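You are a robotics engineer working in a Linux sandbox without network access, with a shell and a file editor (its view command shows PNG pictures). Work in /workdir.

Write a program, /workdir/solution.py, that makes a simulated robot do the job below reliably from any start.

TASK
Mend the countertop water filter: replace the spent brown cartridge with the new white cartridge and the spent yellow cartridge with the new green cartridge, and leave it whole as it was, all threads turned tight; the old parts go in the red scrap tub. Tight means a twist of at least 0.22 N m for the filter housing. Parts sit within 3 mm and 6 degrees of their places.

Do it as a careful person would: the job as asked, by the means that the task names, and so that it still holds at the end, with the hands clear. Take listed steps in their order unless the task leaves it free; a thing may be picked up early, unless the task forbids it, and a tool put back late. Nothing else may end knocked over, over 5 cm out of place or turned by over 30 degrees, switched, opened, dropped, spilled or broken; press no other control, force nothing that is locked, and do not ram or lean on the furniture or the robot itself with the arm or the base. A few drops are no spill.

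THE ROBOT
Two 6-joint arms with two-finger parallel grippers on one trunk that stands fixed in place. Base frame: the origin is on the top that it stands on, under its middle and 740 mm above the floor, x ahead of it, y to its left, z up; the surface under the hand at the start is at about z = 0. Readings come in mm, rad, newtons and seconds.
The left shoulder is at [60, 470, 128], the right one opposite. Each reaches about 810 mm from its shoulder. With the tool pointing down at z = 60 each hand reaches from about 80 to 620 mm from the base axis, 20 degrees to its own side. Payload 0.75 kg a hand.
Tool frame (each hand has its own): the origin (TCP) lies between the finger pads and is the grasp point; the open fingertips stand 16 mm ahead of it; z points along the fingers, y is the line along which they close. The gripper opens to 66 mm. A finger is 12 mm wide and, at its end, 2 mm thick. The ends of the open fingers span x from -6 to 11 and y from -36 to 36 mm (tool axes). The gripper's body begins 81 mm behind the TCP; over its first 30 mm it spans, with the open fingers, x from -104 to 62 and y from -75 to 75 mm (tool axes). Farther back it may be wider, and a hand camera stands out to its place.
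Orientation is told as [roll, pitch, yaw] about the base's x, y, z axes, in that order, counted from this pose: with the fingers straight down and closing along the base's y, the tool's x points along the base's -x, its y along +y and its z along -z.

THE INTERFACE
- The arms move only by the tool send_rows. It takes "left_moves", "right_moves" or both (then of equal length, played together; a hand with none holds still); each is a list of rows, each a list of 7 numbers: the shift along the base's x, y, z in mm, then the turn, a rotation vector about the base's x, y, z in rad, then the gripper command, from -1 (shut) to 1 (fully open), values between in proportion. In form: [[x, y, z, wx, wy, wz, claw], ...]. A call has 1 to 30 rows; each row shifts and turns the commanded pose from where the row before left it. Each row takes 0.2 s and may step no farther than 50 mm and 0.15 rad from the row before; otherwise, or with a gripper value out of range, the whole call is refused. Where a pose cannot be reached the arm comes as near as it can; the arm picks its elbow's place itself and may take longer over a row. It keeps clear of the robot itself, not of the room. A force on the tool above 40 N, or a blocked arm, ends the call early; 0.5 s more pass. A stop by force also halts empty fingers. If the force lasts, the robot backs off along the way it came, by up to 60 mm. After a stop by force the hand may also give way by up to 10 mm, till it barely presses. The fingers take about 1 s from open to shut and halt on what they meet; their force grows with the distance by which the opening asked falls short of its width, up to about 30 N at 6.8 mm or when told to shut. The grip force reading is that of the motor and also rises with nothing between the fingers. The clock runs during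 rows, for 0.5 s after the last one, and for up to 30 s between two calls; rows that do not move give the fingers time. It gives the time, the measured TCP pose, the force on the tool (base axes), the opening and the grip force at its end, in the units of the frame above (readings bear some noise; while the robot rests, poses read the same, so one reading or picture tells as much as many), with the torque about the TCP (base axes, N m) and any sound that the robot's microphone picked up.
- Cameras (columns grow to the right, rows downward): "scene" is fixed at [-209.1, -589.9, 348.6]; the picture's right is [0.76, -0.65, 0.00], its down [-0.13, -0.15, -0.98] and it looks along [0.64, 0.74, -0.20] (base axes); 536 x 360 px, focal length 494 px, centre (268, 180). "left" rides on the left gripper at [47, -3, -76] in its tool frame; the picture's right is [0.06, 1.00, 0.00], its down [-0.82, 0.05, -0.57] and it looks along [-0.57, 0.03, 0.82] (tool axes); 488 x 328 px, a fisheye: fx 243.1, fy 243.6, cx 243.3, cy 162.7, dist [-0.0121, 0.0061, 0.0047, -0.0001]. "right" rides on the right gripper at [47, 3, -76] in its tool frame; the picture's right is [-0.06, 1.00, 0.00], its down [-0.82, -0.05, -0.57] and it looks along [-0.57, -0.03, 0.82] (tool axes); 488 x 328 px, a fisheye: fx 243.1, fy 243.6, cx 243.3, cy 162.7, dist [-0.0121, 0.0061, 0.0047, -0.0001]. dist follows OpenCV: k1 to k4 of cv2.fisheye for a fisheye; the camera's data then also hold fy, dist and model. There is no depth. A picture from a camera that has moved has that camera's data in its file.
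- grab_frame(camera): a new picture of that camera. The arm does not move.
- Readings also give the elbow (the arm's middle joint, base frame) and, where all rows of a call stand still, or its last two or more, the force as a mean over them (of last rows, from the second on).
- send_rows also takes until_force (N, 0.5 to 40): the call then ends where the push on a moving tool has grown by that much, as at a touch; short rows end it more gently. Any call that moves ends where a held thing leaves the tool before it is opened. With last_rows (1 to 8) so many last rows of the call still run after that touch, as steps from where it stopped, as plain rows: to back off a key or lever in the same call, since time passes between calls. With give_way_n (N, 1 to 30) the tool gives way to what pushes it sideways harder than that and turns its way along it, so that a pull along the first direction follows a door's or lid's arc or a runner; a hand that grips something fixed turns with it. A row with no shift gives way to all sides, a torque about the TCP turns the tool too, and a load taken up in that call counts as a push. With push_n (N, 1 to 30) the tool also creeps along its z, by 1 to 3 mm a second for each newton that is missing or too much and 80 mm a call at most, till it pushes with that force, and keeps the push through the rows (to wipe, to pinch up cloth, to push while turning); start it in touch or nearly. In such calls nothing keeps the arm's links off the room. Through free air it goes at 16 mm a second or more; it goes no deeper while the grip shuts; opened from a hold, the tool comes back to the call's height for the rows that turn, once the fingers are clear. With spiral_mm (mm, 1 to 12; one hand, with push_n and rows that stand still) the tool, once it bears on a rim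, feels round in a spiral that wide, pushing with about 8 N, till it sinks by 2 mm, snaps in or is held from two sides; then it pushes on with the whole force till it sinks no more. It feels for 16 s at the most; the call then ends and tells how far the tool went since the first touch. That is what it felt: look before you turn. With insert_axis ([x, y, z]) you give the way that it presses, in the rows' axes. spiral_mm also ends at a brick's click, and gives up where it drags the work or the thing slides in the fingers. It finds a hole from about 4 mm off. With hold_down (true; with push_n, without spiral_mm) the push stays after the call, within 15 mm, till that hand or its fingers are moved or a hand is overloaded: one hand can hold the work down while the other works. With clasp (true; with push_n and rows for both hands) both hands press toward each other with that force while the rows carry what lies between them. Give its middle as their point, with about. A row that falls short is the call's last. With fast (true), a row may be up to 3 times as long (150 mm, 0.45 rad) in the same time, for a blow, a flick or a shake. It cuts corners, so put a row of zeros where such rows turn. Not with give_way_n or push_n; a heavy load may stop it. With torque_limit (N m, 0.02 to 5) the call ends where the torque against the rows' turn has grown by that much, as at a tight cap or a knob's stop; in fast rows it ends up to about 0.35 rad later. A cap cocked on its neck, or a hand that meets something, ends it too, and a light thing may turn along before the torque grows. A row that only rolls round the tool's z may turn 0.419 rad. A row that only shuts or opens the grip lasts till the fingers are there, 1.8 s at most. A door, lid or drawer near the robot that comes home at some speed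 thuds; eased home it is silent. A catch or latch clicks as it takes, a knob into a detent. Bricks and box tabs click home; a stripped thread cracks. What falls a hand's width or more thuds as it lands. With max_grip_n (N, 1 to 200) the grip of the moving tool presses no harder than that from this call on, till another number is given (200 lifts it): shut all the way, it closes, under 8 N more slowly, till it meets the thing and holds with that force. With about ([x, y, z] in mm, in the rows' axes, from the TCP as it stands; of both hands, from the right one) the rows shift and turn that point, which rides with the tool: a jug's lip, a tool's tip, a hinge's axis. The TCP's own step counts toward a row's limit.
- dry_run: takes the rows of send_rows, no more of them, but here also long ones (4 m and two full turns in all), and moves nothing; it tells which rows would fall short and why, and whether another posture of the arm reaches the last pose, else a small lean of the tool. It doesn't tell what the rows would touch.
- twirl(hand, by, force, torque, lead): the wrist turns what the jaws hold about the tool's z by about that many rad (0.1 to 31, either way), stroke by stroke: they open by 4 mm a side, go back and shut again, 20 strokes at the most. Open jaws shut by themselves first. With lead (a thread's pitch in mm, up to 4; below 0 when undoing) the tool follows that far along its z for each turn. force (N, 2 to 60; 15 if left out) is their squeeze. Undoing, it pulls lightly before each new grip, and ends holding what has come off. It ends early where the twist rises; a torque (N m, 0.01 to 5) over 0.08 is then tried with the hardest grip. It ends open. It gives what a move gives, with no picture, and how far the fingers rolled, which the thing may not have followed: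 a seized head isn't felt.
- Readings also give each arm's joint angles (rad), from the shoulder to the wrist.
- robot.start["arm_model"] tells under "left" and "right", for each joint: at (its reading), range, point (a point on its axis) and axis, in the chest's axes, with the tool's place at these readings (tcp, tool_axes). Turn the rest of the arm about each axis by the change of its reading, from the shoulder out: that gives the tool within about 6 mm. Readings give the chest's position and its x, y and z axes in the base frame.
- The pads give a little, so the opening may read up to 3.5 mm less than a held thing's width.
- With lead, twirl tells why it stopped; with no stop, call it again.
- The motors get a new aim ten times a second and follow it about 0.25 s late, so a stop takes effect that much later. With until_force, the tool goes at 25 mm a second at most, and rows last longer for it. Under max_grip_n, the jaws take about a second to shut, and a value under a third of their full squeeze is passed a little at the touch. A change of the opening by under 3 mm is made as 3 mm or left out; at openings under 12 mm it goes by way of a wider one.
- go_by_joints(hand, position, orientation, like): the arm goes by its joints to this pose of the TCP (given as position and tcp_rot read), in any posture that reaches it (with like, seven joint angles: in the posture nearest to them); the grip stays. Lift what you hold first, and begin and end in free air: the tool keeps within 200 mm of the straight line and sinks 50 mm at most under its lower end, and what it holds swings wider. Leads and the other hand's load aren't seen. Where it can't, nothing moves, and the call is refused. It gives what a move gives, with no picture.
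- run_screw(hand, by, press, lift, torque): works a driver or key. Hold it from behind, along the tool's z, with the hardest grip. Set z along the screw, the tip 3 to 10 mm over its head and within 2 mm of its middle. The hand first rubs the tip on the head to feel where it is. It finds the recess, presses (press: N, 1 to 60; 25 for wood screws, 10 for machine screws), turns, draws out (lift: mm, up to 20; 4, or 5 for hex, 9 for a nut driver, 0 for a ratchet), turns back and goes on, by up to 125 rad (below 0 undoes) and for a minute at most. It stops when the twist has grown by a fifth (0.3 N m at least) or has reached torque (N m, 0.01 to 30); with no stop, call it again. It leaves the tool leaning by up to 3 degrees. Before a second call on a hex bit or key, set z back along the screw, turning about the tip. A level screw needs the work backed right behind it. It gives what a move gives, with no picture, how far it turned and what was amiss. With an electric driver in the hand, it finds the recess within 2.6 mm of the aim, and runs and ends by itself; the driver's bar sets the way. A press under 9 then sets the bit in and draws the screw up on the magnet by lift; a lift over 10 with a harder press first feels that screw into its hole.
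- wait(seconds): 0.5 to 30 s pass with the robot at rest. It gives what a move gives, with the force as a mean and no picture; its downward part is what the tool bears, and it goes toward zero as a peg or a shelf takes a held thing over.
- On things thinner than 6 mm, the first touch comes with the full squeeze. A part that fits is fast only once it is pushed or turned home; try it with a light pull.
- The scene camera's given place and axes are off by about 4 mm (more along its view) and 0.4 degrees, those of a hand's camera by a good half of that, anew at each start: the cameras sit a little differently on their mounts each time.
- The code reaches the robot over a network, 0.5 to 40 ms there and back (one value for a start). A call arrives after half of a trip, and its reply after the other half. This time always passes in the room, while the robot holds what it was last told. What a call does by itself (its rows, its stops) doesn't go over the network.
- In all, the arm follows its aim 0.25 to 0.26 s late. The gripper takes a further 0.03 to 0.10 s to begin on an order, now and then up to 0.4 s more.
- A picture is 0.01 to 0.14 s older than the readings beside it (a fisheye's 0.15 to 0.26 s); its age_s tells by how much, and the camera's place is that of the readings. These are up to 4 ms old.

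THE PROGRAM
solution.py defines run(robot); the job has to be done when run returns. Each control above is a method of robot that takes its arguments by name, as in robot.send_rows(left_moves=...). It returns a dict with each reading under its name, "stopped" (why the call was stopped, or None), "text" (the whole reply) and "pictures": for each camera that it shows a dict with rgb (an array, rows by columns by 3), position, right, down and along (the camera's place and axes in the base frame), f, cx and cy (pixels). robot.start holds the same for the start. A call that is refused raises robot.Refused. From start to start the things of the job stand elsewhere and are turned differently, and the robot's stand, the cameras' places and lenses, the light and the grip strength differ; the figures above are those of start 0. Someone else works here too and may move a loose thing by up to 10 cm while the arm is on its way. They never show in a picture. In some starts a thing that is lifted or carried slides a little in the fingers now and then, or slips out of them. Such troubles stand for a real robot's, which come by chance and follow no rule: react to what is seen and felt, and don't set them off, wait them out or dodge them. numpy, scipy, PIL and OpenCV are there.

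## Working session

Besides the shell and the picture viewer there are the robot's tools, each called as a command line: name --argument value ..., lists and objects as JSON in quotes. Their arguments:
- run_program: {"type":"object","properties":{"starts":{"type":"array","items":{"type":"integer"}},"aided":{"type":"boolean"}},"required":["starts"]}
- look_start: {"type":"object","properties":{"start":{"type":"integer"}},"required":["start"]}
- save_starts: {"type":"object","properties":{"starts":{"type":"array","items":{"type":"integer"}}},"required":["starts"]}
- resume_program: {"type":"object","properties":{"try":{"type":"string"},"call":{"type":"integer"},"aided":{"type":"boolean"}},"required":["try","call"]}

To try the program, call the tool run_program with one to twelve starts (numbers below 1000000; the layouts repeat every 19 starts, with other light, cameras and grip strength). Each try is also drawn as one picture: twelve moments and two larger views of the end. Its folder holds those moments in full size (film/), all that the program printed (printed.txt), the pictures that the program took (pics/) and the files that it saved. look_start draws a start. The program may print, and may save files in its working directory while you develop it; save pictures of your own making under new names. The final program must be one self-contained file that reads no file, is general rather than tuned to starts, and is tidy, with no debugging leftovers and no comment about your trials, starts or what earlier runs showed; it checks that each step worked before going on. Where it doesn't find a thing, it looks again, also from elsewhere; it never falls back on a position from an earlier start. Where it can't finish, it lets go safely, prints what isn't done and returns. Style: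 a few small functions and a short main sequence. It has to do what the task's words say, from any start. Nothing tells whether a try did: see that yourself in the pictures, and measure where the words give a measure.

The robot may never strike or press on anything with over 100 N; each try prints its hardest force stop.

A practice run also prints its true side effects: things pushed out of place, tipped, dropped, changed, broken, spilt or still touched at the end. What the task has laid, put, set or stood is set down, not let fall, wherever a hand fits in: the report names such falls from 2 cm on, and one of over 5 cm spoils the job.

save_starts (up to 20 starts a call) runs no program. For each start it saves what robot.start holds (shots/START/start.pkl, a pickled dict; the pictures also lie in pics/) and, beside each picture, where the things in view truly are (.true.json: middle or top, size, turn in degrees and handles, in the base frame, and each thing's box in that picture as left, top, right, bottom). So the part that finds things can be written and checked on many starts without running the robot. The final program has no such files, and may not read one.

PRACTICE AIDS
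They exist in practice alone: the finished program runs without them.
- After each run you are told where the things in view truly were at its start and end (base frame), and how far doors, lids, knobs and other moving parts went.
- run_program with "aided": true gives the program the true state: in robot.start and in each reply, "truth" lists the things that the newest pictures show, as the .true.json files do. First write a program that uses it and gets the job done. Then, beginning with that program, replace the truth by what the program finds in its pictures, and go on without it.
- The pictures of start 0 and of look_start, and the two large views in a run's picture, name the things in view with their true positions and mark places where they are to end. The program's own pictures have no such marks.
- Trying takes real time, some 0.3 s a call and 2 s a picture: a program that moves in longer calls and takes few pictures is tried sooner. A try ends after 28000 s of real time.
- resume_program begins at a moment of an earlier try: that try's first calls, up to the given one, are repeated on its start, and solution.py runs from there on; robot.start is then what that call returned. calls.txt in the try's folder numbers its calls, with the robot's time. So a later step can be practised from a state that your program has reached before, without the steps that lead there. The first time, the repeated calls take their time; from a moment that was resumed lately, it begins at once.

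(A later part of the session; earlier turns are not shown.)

View /workdir/v/slip147.png

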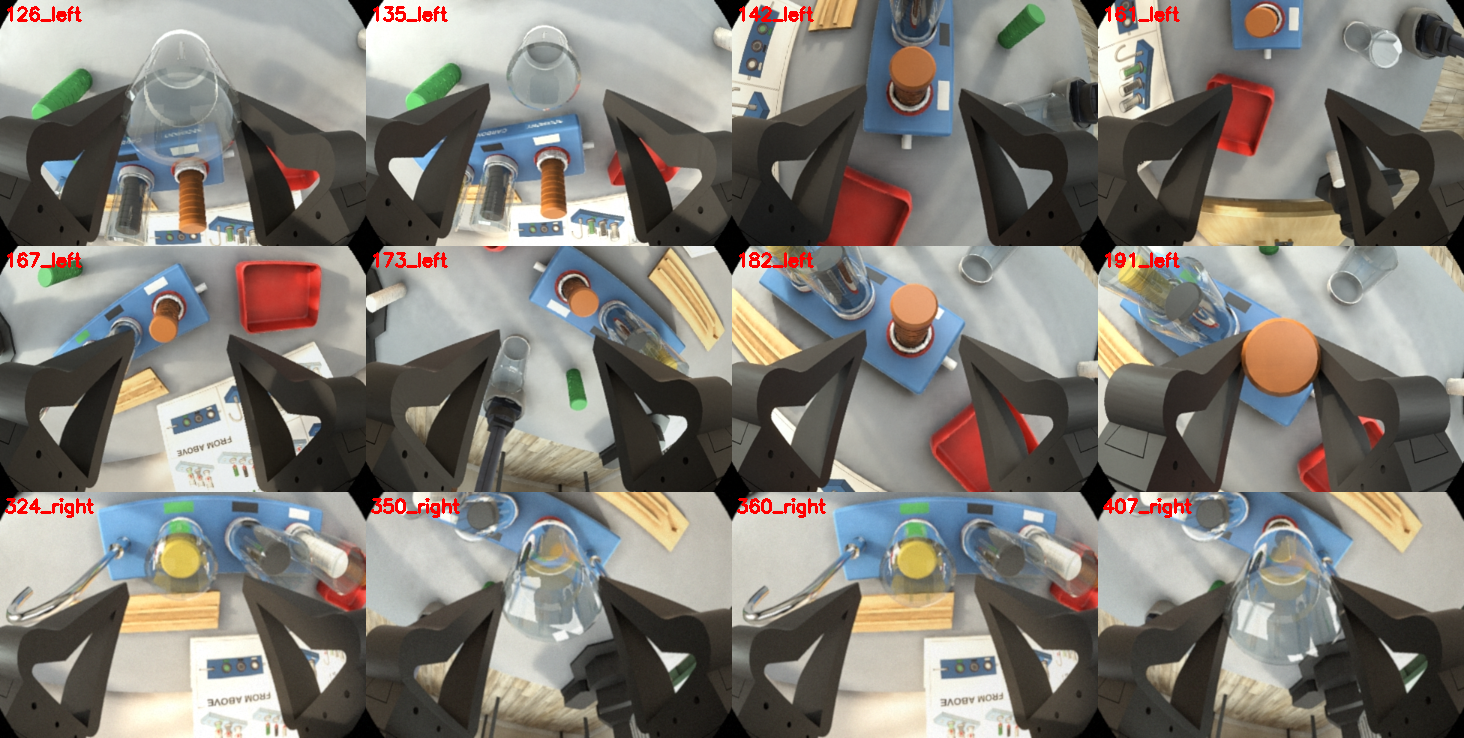

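run_program --starts '[159,160,161,162,163,164,165,166,167,168,169,170]' --aided false

```text
start 159: the program ran to its end; ended at 763 s after 466 calls; force stops 0; side effects: none; picture: runs/050_start159/film.png
truly, at the start (base frame, mm): red seal middle [200.0, 15.0, 40.0], turned -90.0 degrees; white cartridge middle [189.0, 258.0, 48.0], turned 174.0 degrees; red seal middle [200.0, -70.0, 40.0], turned -90.0 degrees; black cartridge middle [200.0, -70.0, 86.0], turned -90.0 degrees; red seal middle [200.0, -155.0, 40.0], turned -90.0 degrees; green cartridge middle [94.0, 132.0, 48.0], turned 170.0 degrees; filter housing middle [200.0, 15.0, 98.0], turned -90.0 degrees; filter housing middle [200.0, -70.0, 98.0], turned -90.0 degrees; filter housing middle [200.0, -155.0, 98.0], turned -90.0 degrees; filter spout middle [200.0, -265.0, 125.0], turned -90.0 degrees; spent brown cartridge middle [200.0, 15.0, 86.0], turned -90.0 degrees; spent yellow cartridge middle [200.0, -155.0, 86.0], turned -90.0 degrees; red scrap tub top [303.0, 225.0, 4.0], turned -89.0 degrees; leaflet middle [504.0, 39.0, 133.0], turned -90.0 degrees; filter base middle [200.0, -91.0, 30.0], turned -90.0 degrees; seal board middle [340.0, -240.0, 13.0], turned -90.0 degrees
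truly, at the end (base frame, mm): red seal middle [200.0, 15.0, 40.0], turned -90.0 degrees; white cartridge middle [199.0, 15.0, 86.0], turned 173.0 degrees; red seal middle [200.0, -70.0, 40.0], turned -90.0 degrees; black cartridge middle [200.0, -70.0, 86.0], turned -90.0 degrees; red seal middle [200.0, -155.0, 40.0], turned -90.0 degrees; green cartridge middle [199.0, -156.0, 86.0], turned 158.0 degrees; filter housing middle [200.0, 15.0, 98.0], turned 39.0 degrees; filter housing middle [200.0, -70.0, 98.0], turned -90.0 degrees; filter housing middle [200.0, -155.0, 98.0], turned -107.0 degrees; filter spout middle [200.0, -265.0, 125.0], turned -90.0 degrees; spent brown cartridge middle [274.0, 228.0, 20.0], turned -1.0 degrees; spent yellow cartridge middle [319.0, 218.0, 21.0], turned -180.0 degrees; red scrap tub top [303.0, 225.0, 4.0], turned -89.0 degrees; red scrap tub middle [303.0, 225.0, 20.0], turned -89.0 degrees; seal board middle [340.0, -240.0, 13.0], turned -90.0 degrees; filter base middle [200.0, -91.0, 30.0], turned -90.0 degrees
The filter is mended.

start 160: the program ran to its end; ended at 747 s after 438 calls; force stops 0; side effects: none; picture: runs/050_start160/film.png
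truly, at the start (base frame, mm): red seal middle [250.0, 115.0, 40.0], turned -90.0 degrees; white cartridge middle [56.0, 112.0, 48.0], turned -65.0 degrees; red seal middle [250.0, 30.0, 40.0], turned -90.0 degrees; black cartridge middle [250.0, 30.0, 86.0], turned -90.0 degrees; red seal middle [250.0, -55.0, 40.0], turned -90.0 degrees; green cartridge middle [130.0, 305.0, 48.0], turned -124.0 degrees; filter housing middle [250.0, 115.0, 98.0], turned -90.0 degrees; filter housing middle [250.0, 30.0, 98.0], turned -90.0 degrees; filter housing middle [250.0, -55.0, 98.0], turned -90.0 degrees; filter spout middle [250.0, -164.0, 125.0], turned -90.0 degrees; spent brown cartridge middle [250.0, 115.0, 86.0], turned -90.0 degrees; spent yellow cartridge middle [250.0, -55.0, 86.0], turned -90.0 degrees; red scrap tub top [281.0, 319.0, 4.0], turned -75.0 degrees; filter base middle [250.0, 9.0, 30.0], turned -90.0 degrees; seal board middle [390.0, -140.0, 13.0], turned -90.0 degrees; leaflet middle [489.0, 240.0, 133.0], turned -90.0 degrees
truly, at the end (base frame, mm): red seal middle [249.0, 115.0, 40.0], turned -90.0 degrees; white cartridge middle [248.0, 115.0, 86.0], turned -95.0 degrees; red seal middle [249.0, 30.0, 40.0], turned -90.0 degrees; black cartridge middle [249.0, 30.0, 86.0], turned -90.0 degrees; red seal middle [250.0, -55.0, 40.0], turned -90.0 degrees; green cartridge middle [250.0, -55.0, 86.0], turned 99.0 degrees; filter housing middle [249.0, 115.0, 98.0], turned 26.0 degrees; filter housing middle [249.0, 30.0, 98.0], turned -90.0 degrees; filter housing middle [250.0, -55.0, 98.0], turned -106.0 degrees; filter spout middle [250.0, -164.0, 125.0], turned -90.0 degrees; spent brown cartridge middle [259.0, 306.0, 21.0], turned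 22.0 degrees; spent yellow cartridge middle [300.0, 329.0, 20.0], turned 14.0 degrees; red scrap tub middle [282.0, 320.0, 20.0], turned -76.0 degrees; leaflet middle [489.0, 240.0, 133.0], turned -90.0 degrees; seal board middle [390.0, -140.0, 13.0], turned -90.0 degrees
The filter is mended.

start 161: the program ran to its end; ended at 759 s after 466 calls; force stops 0; side effects: none; picture: runs/050_start161/film.png
truly, at the start (base frame, mm): red seal middle [300.0, 15.0, 40.0], turned -90.0 degrees; white cartridge middle [117.0, 273.0, 48.0], turned -3.0 degrees; red seal middle [300.0, -70.0, 40.0], turned -90.0 degrees; black cartridge middle [300.0, -70.0, 86.0], turned -90.0 degrees; red seal middle [300.0, -155.0, 40.0], turned -90.0 degrees; green cartridge middle [207.0, 203.0, 48.0], turned 79.0 degrees; filter housing middle [300.0, 15.0, 98.0], turned -90.0 degrees; filter housing middle [300.0, -70.0, 98.0], turned -90.0 degrees; filter housing middle [300.0, -155.0, 98.0], turned -90.0 degrees; filter spout middle [300.0, -264.0, 125.0], turned -90.0 degrees; spent brown cartridge middle [300.0, 15.0, 86.0], turned -90.0 degrees; spent yellow cartridge middle [300.0, -155.0, 86.0], turned -90.0 degrees; red scrap tub top [343.0, 214.0, 4.0], turned -97.0 degrees; filter base middle [300.0, -91.0, 30.0], turned -90.0 degrees; red scrap tub middle [343.0, 214.0, 20.0], turned -97.0 degrees; seal board middle [440.0, -240.0, 13.0], turned -90.0 degrees
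truly, at the end (base frame, mm): red seal middle [300.0, 15.0, 40.0], turned -90.0 degrees; white cartridge middle [300.0, 15.0, 86.0], turned -17.0 degrees; red seal middle [300.0, -70.0, 40.0], turned -90.0 degrees; black cartridge middle [300.0, -70.0, 86.0], turned -90.0 degrees; red seal middle [300.0, -155.0, 40.0], turned -90.0 degrees; green cartridge middle [300.0, -156.0, 86.0], turned 94.0 degrees; filter housing middle [300.0, 15.0, 98.0], turned 26.0 degrees; filter housing middle [300.0, -70.0, 98.0], turned -90.0 degrees; filter housing middle [300.0, -155.0, 98.0], turned -84.0 degrees; filter spout middle [300.0, -265.0, 125.0], turned -90.0 degrees; spent brown cartridge middle [318.0, 222.0, 20.0], turned -6.0 degrees; spent yellow cartridge middle [360.0, 212.0, 20.0], turned 173.0 degrees; red scrap tub middle [341.0, 216.0, 20.0], turned -96.0 degrees; seal board middle [440.0, -240.0, 13.0], turned -90.0 degrees; filter base middle [300.0, -91.0, 30.0], turned -90.0 degrees
Mishap: the housing of the brown cartridge doesn't find its thread
The filter is mended.

start 162: the program ran to its end; ended at 732 s after 446 calls; force stops 0; side effects: none; picture: runs/050_start162/film.png
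truly, at the start (base frame, mm): red seal middle [300.0, 15.0, 40.0], turned -90.0 degrees; white cartridge middle [79.0, 61.0, 48.0], turned 50.0 degrees; red seal middle [300.0, -70.0, 40.0], turned -90.0 degrees; black cartridge middle [300.0, -70.0, 86.0], turned -90.0 degrees; red seal middle [300.0, -155.0, 40.0], turned -90.0 degrees; green cartridge middle [136.0, 136.0, 48.0], turned -40.0 degrees; filter housing middle [300.0, 15.0, 98.0], turned -90.0 degrees; filter housing middle [300.0, -70.0, 98.0], turned -90.0 degrees; filter housing middle [300.0, -155.0, 98.0], turned -90.0 degrees; filter spout middle [300.0, -265.0, 125.0], turned -90.0 degrees; spent brown cartridge middle [300.0, 15.0, 86.0], turned -90.0 degrees; spent yellow cartridge middle [300.0, -155.0, 86.0], turned -90.0 degrees; red scrap tub top [307.0, 211.0, 4.0], turned -85.0 degrees; red scrap tub middle [307.0, 211.0, 20.0], turned -85.0 degrees; leaflet middle [549.0, 154.0, 133.0], turned -90.0 degrees; seal board middle [440.0, -240.0, 13.0], turned -90.0 degrees
truly, at the end (base frame, mm): red seal middle [299.0, 16.0, 40.0], turned -90.0 degrees; white cartridge middle [299.0, 15.0, 86.0], turned 16.0 degrees; red seal middle [299.0, -69.0, 40.0], turned -90.0 degrees; black cartridge middle [299.0, -69.0, 86.0], turned -90.0 degrees; red seal middle [300.0, -154.0, 40.0], turned -90.0 degrees; green cartridge middle [299.0, -154.0, 86.0], turned -20.0 degrees; filter housing middle [299.0, 16.0, 98.0], turned 36.0 degrees; filter housing middle [299.0, -69.0, 98.0], turned -90.0 degrees; filter housing middle [300.0, -154.0, 98.0], turned -86.0 degrees; filter spout middle [300.0, -264.0, 125.0], turned -90.0 degrees; spent brown cartridge middle [326.0, 221.0, 20.0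], turned 3.0 degrees; spent yellow cartridge middle [290.0, 215.0, 20.0], turned 7.0 degrees; red scrap tub top [307.0, 211.0, 4.0], turned -85.0 degrees; red scrap tub middle [307.0, 211.0, 20.0], turned -85.0 degrees; seal board middle [440.0, -240.0, 13.0], turned -90.0 degrees; filter base middle [299.0, -90.0, 30.0], turned -90.0 degrees
The filter is mended.

start 163: the program ran to its end; ended at 754 s after 430 calls; force stops 0; side effects: none; picture: runs/050_start163/film.png
truly, at the start (base frame, mm): red seal middle [300.0, 15.0, 40.0], turned -90.0 degrees; white cartridge middle [55.0, 131.0, 48.0], turned 120.0 degrees; red seal middle [300.0, -70.0, 40.0], turned -90.0 degrees; black cartridge middle [300.0, -70.0, 86.0], turned -90.0 degrees; red seal middle [300.0, -155.0, 40.0], turned -90.0 degrees; green cartridge middle [202.0, 193.0, 48.0], turned 34.0 degrees; filter housing middle [300.0, 15.0, 98.0], turned -90.0 degrees; filter housing middle [300.0, -70.0, 98.0], turned -90.0 degrees; filter housing middle [300.0, -155.0, 98.0], turned -90.0 degrees; filter spout middle [300.0, -265.0, 125.0], turned -90.0 degrees; spent brown cartridge middle [300.0, 15.0, 86.0], turned -90.0 degrees; spent yellow cartridge middle [300.0, -155.0, 86.0], turned -90.0 degrees; red scrap tub top [328.0, 207.0, 4.0], turned -84.0 degrees; filter base middle [300.0, -91.0, 30.0], turned -90.0 degrees; red scrap tub middle [328.0, 207.0, 20.0], turned -84.0 degrees; seal board middle [440.0, -240.0, 13.0], turned -90.0 degrees
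truly, at the end (base frame, mm): red seal middle [300.0, 14.0, 40.0], turned -90.0 degrees; white cartridge middle [301.0, 15.0, 86.0], turned 135.0 degrees; red seal middle [300.0, -71.0, 40.0], turned -90.0 degrees; black cartridge middle [300.0, -71.0, 86.0], turned -90.0 degrees; red seal middle [299.0, -156.0, 40.0], turned -90.0 degrees; green cartridge middle [300.0, -156.0, 86.0], turned 49.0 degrees; filter housing middle [300.0, 14.0, 98.0], turned 27.0 degrees; filter housing middle [300.0, -71.0, 98.0], turned -90.0 degrees; filter housing middle [299.0, -156.0, 98.0], turned -88.0 degrees; filter spout middle [299.0, -265.0, 125.0], turned -90.0 degrees; spent brown cartridge middle [349.0, 209.0, 20.0], turned 1.0 degrees; spent yellow cartridge middle [310.0, 206.0, 20.0], turned 7.0 degrees; red scrap tub middle [328.0, 206.0, 20.0], turned -84.0 degrees; seal board middle [440.0, -240.0, 13.0], turned -90.0 degrees; filter base middle [300.0, -92.0, 30.0], turned -90.0 degrees; leaflet middle [562.0, 175.0, 133.0], turned -81.0 degrees
The filter is mended.

start 164: the program ran to its end; ended at 742 s after 436 calls; force stops 0; side effects: none; picture: runs/050_start164/film.png
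truly, at the start (base frame, mm): red seal middle [200.0, 15.0, 40.0], turned -90.0 degrees; white cartridge middle [67.0, 223.0, 48.0], turned -97.0 degrees; red seal middle [200.0, -70.0, 40.0], turned -90.0 degrees; black cartridge middle [200.0, -70.0, 86.0], turned -90.0 degrees; red seal middle [200.0, -155.0, 40.0], turned -90.0 degrees; green cartridge middle [78.0, 43.0, 48.0], turned 63.0 degrees; filter housing middle [200.0, 15.0, 98.0], turned -90.0 degrees; filter housing middle [200.0, -70.0, 98.0], turned -90.0 degrees; filter housing middle [200.0, -155.0, 98.0], turned -90.0 degrees; filter spout middle [200.0, -265.0, 125.0], turned -90.0 degrees; spent brown cartridge middle [200.0, 15.0, 86.0], turned -90.0 degrees; spent yellow cartridge middle [200.0, -155.0, 86.0], turned -90.0 degrees; red scrap tub top [195.0, 235.0, 4.0], turned -75.0 degrees; leaflet middle [495.0, 2.0, 133.0], turned -90.0 degrees; seal board middle [340.0, -240.0, 13.0], turned -90.0 degrees; filter base middle [200.0, -91.0, 30.0], turned -90.0 degrees
truly, at the end (base frame, mm): red seal middle [198.0, 18.0, 40.0], turned -89.0 degrees; white cartridge middle [198.0, 18.0, 86.0], turned -111.0 degrees; black cartridge middle [199.0, -67.0, 86.0], turned -89.0 degrees; red seal middle [200.0, -151.0, 40.0], turned -89.0 degrees; green cartridge middle [199.0, -152.0, 86.0], turned 78.0 degrees; filter housing middle [198.0, 18.0, 98.0], turned 35.0 degrees; filter housing middle [199.0, -67.0, 98.0], turned -89.0 degrees; filter housing middle [200.0, -151.0, 98.0], turned -106.0 degrees; filter spout middle [201.0, -261.0, 125.0], turned -89.0 degrees; spent brown cartridge middle [213.0, 254.0, 20.0], turned -163.0 degrees; spent yellow cartridge middle [173.0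, 228.0, 20.0], turned -164.0 degrees; red scrap tub top [195.0, 235.0, 4.0], turned -75.0 degrees; red scrap tub middle [195.0, 235.0, 20.0], turned -75.0 degrees; seal board middle [340.0, -240.0, 13.0], turned -90.0 degrees; filter base middle [199.0, -88.0, 30.0], turned -89.0 degrees
The filter is mended.

start 165: the program ran to its end; ended at 778 s after 457 calls; force stops 0; side effects: none; picture: runs/050_start165/film.png
truly, at the start (base frame, mm): red seal middle [200.0, 15.0, 40.0], turned -90.0 degrees; white cartridge middle [47.0, -85.0, 48.0], turned -126.0 degrees; red seal middle [200.0, -70.0, 40.0], turned -90.0 degrees; black cartridge middle [200.0, -70.0, 86.0], turned -90.0 degrees; red seal middle [200.0, -155.0, 40.0], turned -90.0 degrees; green cartridge middle [97.0, 135.0, 48.0], turned -121.0 degrees; filter housing middle [200.0, 15.0, 98.0], turned -90.0 degrees; filter housing middle [200.0, -70.0, 98.0], turned -90.0 degrees; filter housing middle [200.0, -155.0, 98.0], turned -90.0 degrees; filter spout middle [200.0, -265.0, 125.0], turned -90.0 degrees; spent brown cartridge middle [200.0, 15.0, 86.0], turned -90.0 degrees; spent yellow cartridge middle [200.0, -155.0, 86.0], turned -90.0 degrees; red scrap tub top [280.0, 198.0, 4.0], turned -101.0 degrees; leaflet middle [517.0, 63.0, 133.0], turned -90.0 degrees; red scrap tub middle [280.0, 198.0, 20.0], turned -101.0 degrees; seal board middle [340.0, -240.0, 13.0], turned -90.0 degrees
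truly, at the end (base frame, mm): red seal middle [201.0, 15.0, 40.0], turned -90.0 degrees; white cartridge middle [201.0, 16.0, 86.0], turned -155.0 degrees; red seal middle [201.0, -70.0, 40.0], turned -90.0 degrees; black cartridge middle [201.0, -70.0, 86.0], turned -90.0 degrees; red seal middle [200.0, -155.0, 40.0], turned -90.0 degrees; green cartridge middle [201.0, -154.0, 86.0], turned -134.0 degrees; filter housing middle [201.0, 15.0, 98.0], turned 37.0 degrees; filter housing middle [201.0, -70.0, 98.0], turned -90.0 degrees; filter housing middle [200.0, -155.0, 98.0], turned -102.0 degrees; filter spout middle [200.0, -264.0, 125.0], turned -90.0 degrees; spent brown cartridge middle [255.0, 208.0, 20.0], turned -13.0 degrees; spent yellow cartridge middle [290.0, 187.0, 21.0], turned -11.0 degrees; red scrap tub top [279.0, 200.0, 4.0], turned -100.0 degrees; seal board middle [340.0, -240.0, 13.0], turned -90.0 degrees; red scrap tub middle [279.0, 200.0, 20.0], turned -100.0 degrees; filter base middle [201.0, -91.0, 30.0], turned -90.0 degrees
The filter is mended.

start 166: the program ran to its end; ended at 703 s after 417 calls; force stops 0; side effects: none; picture: runs/050_start166/film.png
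truly, at the start (base frame, mm): red seal middle [300.0, 15.0, 40.0], turned -90.0 degrees; white cartridge middle [143.0, 331.0, 48.0], turned 129.0 degrees; red seal middle [300.0, -70.0, 40.0], turned -90.0 degrees; black cartridge middle [300.0, -70.0, 86.0], turned -90.0 degrees; red seal middle [300.0, -155.0, 40.0], turned -90.0 degrees; green cartridge middle [142.0, -101.0, 48.0], turned 103.0 degrees; filter housing middle [300.0, 15.0, 98.0], turned -90.0 degrees; filter housing middle [300.0, -70.0, 98.0], turned -90.0 degrees; filter housing middle [300.0, -155.0, 98.0], turned -90.0 degrees; filter spout middle [300.0, -265.0, 125.0], turned -90.0 degrees; spent brown cartridge middle [300.0, 15.0, 86.0], turned -90.0 degrees; spent yellow cartridge middle [300.0, -155.0, 86.0], turned -90.0 degrees; red scrap tub top [370.0, 204.0, 4.0], turned -108.0 degrees; filter base middle [300.0, -91.0, 30.0], turned -90.0 degrees; red scrap tub middle [370.0, 204.0, 20.0], turned -108.0 degrees; seal board middle [440.0, -240.0, 13.0], turned -90.0 degrees
truly, at the end (base frame, mm): red seal middle [300.0, 15.0, 40.0], turned -90.0 degrees; white cartridge middle [301.0, 14.0, 86.0], turned 158.0 degrees; red seal middle [300.0, -70.0, 40.0], turned -90.0 degrees; black cartridge middle [300.0, -70.0, 86.0], turned -90.0 degrees; red seal middle [300.0, -155.0, 40.0], turned -90.0 degrees; green cartridge middle [299.0, -156.0, 86.0], turned 179.0 degrees; filter housing middle [300.0, 15.0, 98.0], turned 27.0 degrees; filter housing middle [300.0, -70.0, 98.0], turned -90.0 degrees; filter housing middle [300.0, -155.0, 98.0], turned -83.0 degrees; filter spout middle [300.0, -265.0, 125.0], turned -90.0 degrees; spent brown cartridge middle [346.0,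 206.0, 20.0], turned 160.0 degrees; spent yellow cartridge middle [384.0, 195.0, 21.0], turned -18.0 degrees; red scrap tub top [366.0, 203.0, 4.0], turned -111.0 degrees; red scrap tub middle [366.0, 203.0, 20.0], turned -111.0 degrees; seal board middle [440.0, -240.0, 13.0], turned -90.0 degrees; filter base middle [300.0, -91.0, 30.0], turned -90.0 degrees
The filter is mended.

start 167: the program ran to its end; ended at 687 s after 400 calls; force stops 0; side effects: none; picture: runs/050_start167/film.png
truly, at the start (base frame, mm): red seal middle [300.0, 15.0, 40.0], turned -90.0 degrees; white cartridge middle [199.0, 36.0, 48.0], turned 21.0 degrees; red seal middle [300.0, -70.0, 40.0], turned -90.0 degrees; black cartridge middle [300.0, -70.0, 86.0], turned -90.0 degrees; red seal middle [300.0, -155.0, 40.0], turned -90.0 degrees; green cartridge middle [192.0, -100.0, 48.0], turned -179.0 degrees; filter housing middle [300.0, 15.0, 98.0], turned -90.0 degrees; filter housing middle [300.0, -70.0, 98.0], turned -90.0 degrees; filter housing middle [300.0, -155.0, 98.0], turned -90.0 degrees; filter spout middle [300.0, -265.0, 125.0], turned -90.0 degrees; spent brown cartridge middle [300.0, 15.0, 86.0], turned -90.0 degrees; spent yellow cartridge middle [300.0, -155.0, 86.0], turned -90.0 degrees; red scrap tub top [305.0, 191.0, 4.0], turned 12.0 degrees; filter base middle [300.0, -91.0, 30.0], turned -90.0 degrees; red scrap tub middle [305.0, 191.0, 20.0], turned 12.0 degrees; seal board middle [440.0, -240.0, 13.0], turned -90.0 degrees
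truly, at the end (base frame, mm): red seal middle [299.0, 16.0, 40.0], turned -90.0 degrees; white cartridge middle [299.0, 17.0, 86.0], turned -9.0 degrees; red seal middle [299.0, -69.0, 40.0], turned -90.0 degrees; black cartridge middle [299.0, -69.0, 86.0], turned -90.0 degrees; red seal middle [300.0, -154.0, 40.0], turned -90.0 degrees; green cartridge middle [299.0, -154.0, 86.0], turned -104.0 degrees; filter housing middle [299.0, 16.0, 98.0], turned 23.0 degrees; filter housing middle [299.0, -69.0, 98.0], turned -90.0 degrees; filter housing middle [300.0, -154.0, 98.0], turned -86.0 degrees; filter spout middle [300.0, -263.0, 125.0], turned -90.0 degrees; spent brown cartridge middle [298.0, 211.0, 20.0], turned 109.0 degrees; spent yellow cartridge middle [323.0, 178.0, 21.0], turned -77.0 degrees; red scrap tub top [305.0, 191.0, 4.0], turned 12.0 degrees; red scrap tub middle [305.0, 191.0, 20.0], turned 12.0 degrees; seal board middle [440.0, -240.0, 13.0], turned -90.0 degrees; filter base middle [299.0, -90.0, 30.0], turned -90.0 degrees
The filter is mended.

start 168: the program ran to its end; ended at 730 s after 419 calls; force stops 0; side effects: none; picture: runs/050_start168/film.png
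truly, at the start (base frame, mm): red seal middle [200.0, 65.0, 40.0], turned -90.0 degrees; white cartridge middle [-20.0, 189.0, 48.0], turned 129.0 degrees; red seal middle [200.0, -20.0, 40.0], turned -90.0 degrees; black cartridge middle [200.0, -20.0, 86.0], turned -90.0 degrees; red seal middle [200.0, -105.0, 40.0], turned -90.0 degrees; green cartridge middle [305.0, 65.0, 48.0], turned 40.0 degrees; filter housing middle [200.0, 65.0, 98.0], turned -90.0 degrees; filter housing middle [200.0, -20.0, 98.0], turned -90.0 degrees; filter housing middle [200.0, -105.0, 98.0], turned -90.0 degrees; filter spout middle [200.0, -215.0, 125.0], turned -90.0 degrees; spent brown cartridge middle [200.0, 65.0, 86.0], turned -90.0 degrees; spent yellow cartridge middle [200.0, -105.0, 86.0], turned -90.0 degrees; red scrap tub top [254.0, 285.0, 4.0], turned -80.0 degrees; seal board middle [340.0, -190.0, 13.0], turned -90.0 degrees; leaflet middle [498.0, 83.0, 133.0], turned -92.0 degrees; filter base middle [200.0, -41.0, 30.0], turned -90.0 degrees
truly, at the end (base frame, mm): red seal middle [200.0, 65.0, 40.0], turned -90.0 degrees; white cartridge middle [200.0, 66.0, 86.0], turned 129.0 degrees; red seal middle [200.0, -20.0, 40.0], turned -90.0 degrees; black cartridge middle [200.0, -20.0, 86.0], turned -90.0 degrees; red seal middle [200.0, -105.0, 40.0], turned -90.0 degrees; green cartridge middle [200.0, -105.0, 86.0], turned -38.0 degrees; filter housing middle [200.0, 65.0, 98.0], turned 36.0 degrees; filter housing middle [200.0, -20.0, 98.0], turned -90.0 degrees; filter housing middle [200.0, -105.0, 98.0], turned -106.0 degrees; filter spout middle [200.0, -214.0, 125.0], turned -90.0 degrees; spent brown cartridge middle [230.0, 269.0, 20.0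], turned 11.0 degrees; spent yellow cartridge middle [273.0, 296.0, 20.0], turned 9.0 degrees; red scrap tub middle [253.0, 284.0, 20.0], turned -82.0 degrees; seal board middle [340.0, -190.0, 13.0], turned -90.0 degrees
The filter is mended.

start 169: the program ran to its end; ended at 847 s after 466 calls; force stops 0; side effects: none; picture: runs/050_start169/film.png
truly, at the start (base frame, mm): red seal middle [200.0, 15.0, 40.0], turned -90.0 degrees; white cartridge middle [25.0, 281.0, 48.0], turned 89.0 degrees; red seal middle [200.0, -70.0, 40.0], turned -90.0 degrees; black cartridge middle [200.0, -70.0, 86.0], turned -90.0 degrees; red seal middle [200.0, -155.0, 40.0], turned -90.0 degrees; green cartridge middle [91.0, -153.0, 48.0], turned 8.0 degrees; filter housing middle [200.0, 15.0, 98.0], turned -90.0 degrees; filter housing middle [200.0, -70.0, 98.0], turned -90.0 degrees; filter housing middle [200.0, -155.0, 98.0], turned -90.0 degrees; filter spout middle [200.0, -264.0, 125.0], turned -90.0 degrees; spent brown cartridge middle [200.0, 15.0, 86.0], turned -90.0 degrees; spent yellow cartridge middle [200.0, -155.0, 86.0], turned -90.0 degrees; red scrap tub top [210.0, 260.0, 4.0], turned 11.0 degrees; leaflet middle [428.0, 137.0, 133.0], turned -89.0 degrees; seal board middle [340.0, -240.0, 13.0], turned -90.0 degrees; filter base middle [200.0, -91.0, 30.0], turned -90.0 degrees
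truly, at the end (base frame, mm): red seal middle [200.0, 16.0, 40.0], turned -90.0 degrees; white cartridge middle [200.0, 16.0, 86.0], turned 56.0 degrees; red seal middle [200.0, -69.0, 40.0], turned -90.0 degrees; black cartridge middle [200.0, -69.0, 86.0], turned -90.0 degrees; red seal middle [200.0, -154.0, 40.0], turned -90.0 degrees; green cartridge middle [199.0, -155.0, 86.0], turned 53.0 degrees; filter housing middle [200.0, 16.0, 98.0], turned -129.0 degrees; filter housing middle [200.0, -69.0, 98.0], turned -90.0 degrees; filter housing middle [200.0, -154.0, 98.0], turned -101.0 degrees; filter spout middle [200.0, -264.0, 125.0], turned -90.0 degrees; spent brown cartridge middle [192.0, 290.0, 21.0], turned -78.0 degrees; spent yellow cartridge middle [210.0, 234.0, 20.0], turned 102.0 degrees; red scrap tub top [210.0, 259.0, 4.0], turned 12.0 degrees; red scrap tub middle [210.0, 259.0, 20.0], turned 12.0 degrees; seal board middle [340.0, -240.0, 13.0], turned -90.0 degrees; leaflet middle [428.0, 137.0, 133.0], turned -89.0 degrees
Mishap: the left arm was stopped: stopped in row 14 (left hand): the held thing left the tool; the commanded pose is now the measured one
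The filter is mended.

start 170: the program ran to its end; ended at 677 s after 388 calls; force stops 0; side effects: none; picture: runs/050_start170/film.png
truly, at the start (base frame, mm): red seal middle [300.0, 15.0, 40.0], turned -90.0 degrees; white cartridge middle [129.0, 77.0, 48.0], turned -25.0 degrees; red seal middle [300.0, -70.0, 40.0], turned -90.0 degrees; black cartridge middle [300.0, -70.0, 86.0], turned -90.0 degrees; red seal middle [300.0, -155.0, 40.0], turned -90.0 degrees; green cartridge middle [168.0, -66.0, 48.0], turned 134.0 degrees; filter housing middle [300.0, 15.0, 98.0], turned -90.0 degrees; filter housing middle [300.0, -70.0, 98.0], turned -90.0 degrees; filter housing middle [300.0, -155.0, 98.0], turned -90.0 degrees; filter spout middle [300.0, -265.0, 125.0], turned -90.0 degrees; spent brown cartridge middle [300.0, 15.0, 86.0], turned -90.0 degrees; spent yellow cartridge middle [300.0, -155.0, 86.0], turned -90.0 degrees; red scrap tub top [390.0, 223.0, 4.0], turned -103.0 degrees; seal board middle [440.0, -240.0, 13.0], turned -90.0 degrees; filter base middle [300.0, -91.0, 30.0], turned -90.0 degrees; red scrap tub middle [390.0, 223.0, 20.0], turned -103.0 degrees
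truly, at the end (base frame, mm): red seal middle [300.0, 15.0, 40.0], turned -90.0 degrees; white cartridge middle [301.0, 15.0, 86.0], turned -40.0 degrees; red seal middle [300.0, -70.0, 40.0], turned -90.0 degrees; black cartridge middle [300.0, -70.0, 86.0], turned -90.0 degrees; red seal middle [300.0, -155.0, 40.0], turned -90.0 degrees; green cartridge middle [299.0, -155.0, 86.0], turned -150.0 degrees; filter housing middle [300.0, 15.0, 98.0], turned 26.0 degrees; filter housing middle [300.0, -70.0, 98.0], turned -90.0 degrees; filter housing middle [300.0, -155.0, 98.0], turned -98.0 degrees; filter spout middle [299.0, -265.0, 125.0], turned -90.0 degrees; spent brown cartridge middle [373.0, 231.0, 21.0], turned -13.0 degrees; spent yellow cartridge middle [408.0, 215.0, 20.0], turned 167.0 degrees; red scrap tub top [390.0, 223.0, 4.0], turned -103.0 degrees; red scrap tub middle [390.0, 223.0, 20.0], turned -103.0 degrees; seal board middle [440.0, -240.0, 13.0], turned -90.0 degrees; filter base middle [300.0, -91.0, 30.0], turned -90.0 degrees
The filter is mended.
```

```bash
cd /workdir && cmp solution.py runs/050_start170/solution.py && cmp solution.py runs/049_start147/solution.py && echo same && cp solution.py final_050.py; awk 'length>120' solution.py | wc -l; grep -n -i -E "truth|open\(|pickle|imwrite|np\.save|np\.load|debug|trial|start [0-9]|TODO" solution.py; grep -n "print(" solution.py; python3 -m pyflakes solution.py 2>&1 | head -3
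python3 - <<'E'
import glob, cv2, numpy as np, os
fs=sorted(glob.glob('runs/050_start169/pics/*_left.png'))
fs=[f for f in fs if int(os.path.basename(f)[:3])>88][:24]
tiles=[]
for f in fs:
    im=cv2.imread(f); im=cv2.resize(im,(244,164)); cv2.putText(im,os.path.basename(f)[:3],(4,18),0,0.6,(0,0,255),2); tiles.append(im)
while len(tiles)%6: tiles.append(tiles[0]*0)
cv2.imwrite('v/slip169.png',np.vstack([np.hstack(tiles[i:i+6]) for i in range(0,len(tiles),6)]))
E
```

```text
same
0
714:        trials = random.multivariate_normal(best, scatter, 20 * len(best) ** 2)
715:        scores = rate(views, thing, *shape(trials), blur) - stiffness * (((trials - start) / spread) ** 2).sum(1)
716:        elite = trials[np.argsort(-scores)[:len(trials) // 8]]
740:    trials = lattice(span, span) + middle[:2]
741:    room = world.vacant(np.c_[trials, world.floor(trials) + thing.radius], thing)
742:    trials = trials[(room > thing.radius - 10) & (trials[:, 0] > TABLE_EDGE)]
745:        trials = np.c_[np.repeat(trials, len(headings), 0), np.tile(headings, len(trials))]
747:    if len(trials):
749:                                 for part in np.array_split(trials, len(trials) // 5000 + 1)])
750:        found += [climb(views, thing, shape, trials[index], (3.0, 3.0, 0.1)[:2 + lying])
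751:                  for index in peaks(trials[:, :2], scores, 5)]
778:    trials = lattice(np.arange(-5, 5.1, 0.5), [-1, 0, 1], np.arange(-14, 27, 0.5) - depth, [0])
779:    feet, axes = shape(trials)
784:    doubts = 0.003 * trials[:, 0] ** 2 + np.interp(trials[:, 2], [-20, 0, 8], [0.11, 0, 0.02])
785:    return trials[np.argmax(scores - doubts), 2]
1622:            print("Mishap:", mishap)
1648:    print("Not done: " + "; ".join(step[0] for step in steps) if steps else "The filter is mended.")
python3.13: No module named pyflakes
```

View /workdir/v/slip169.png

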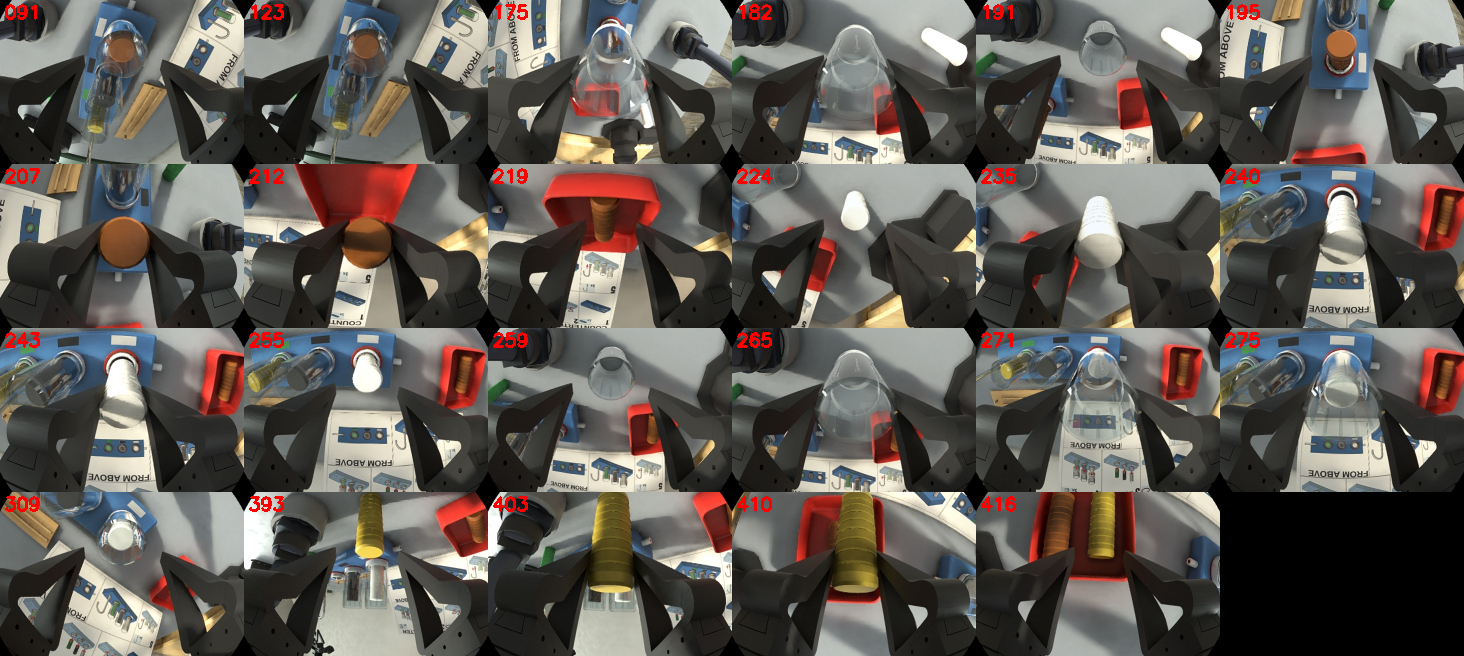

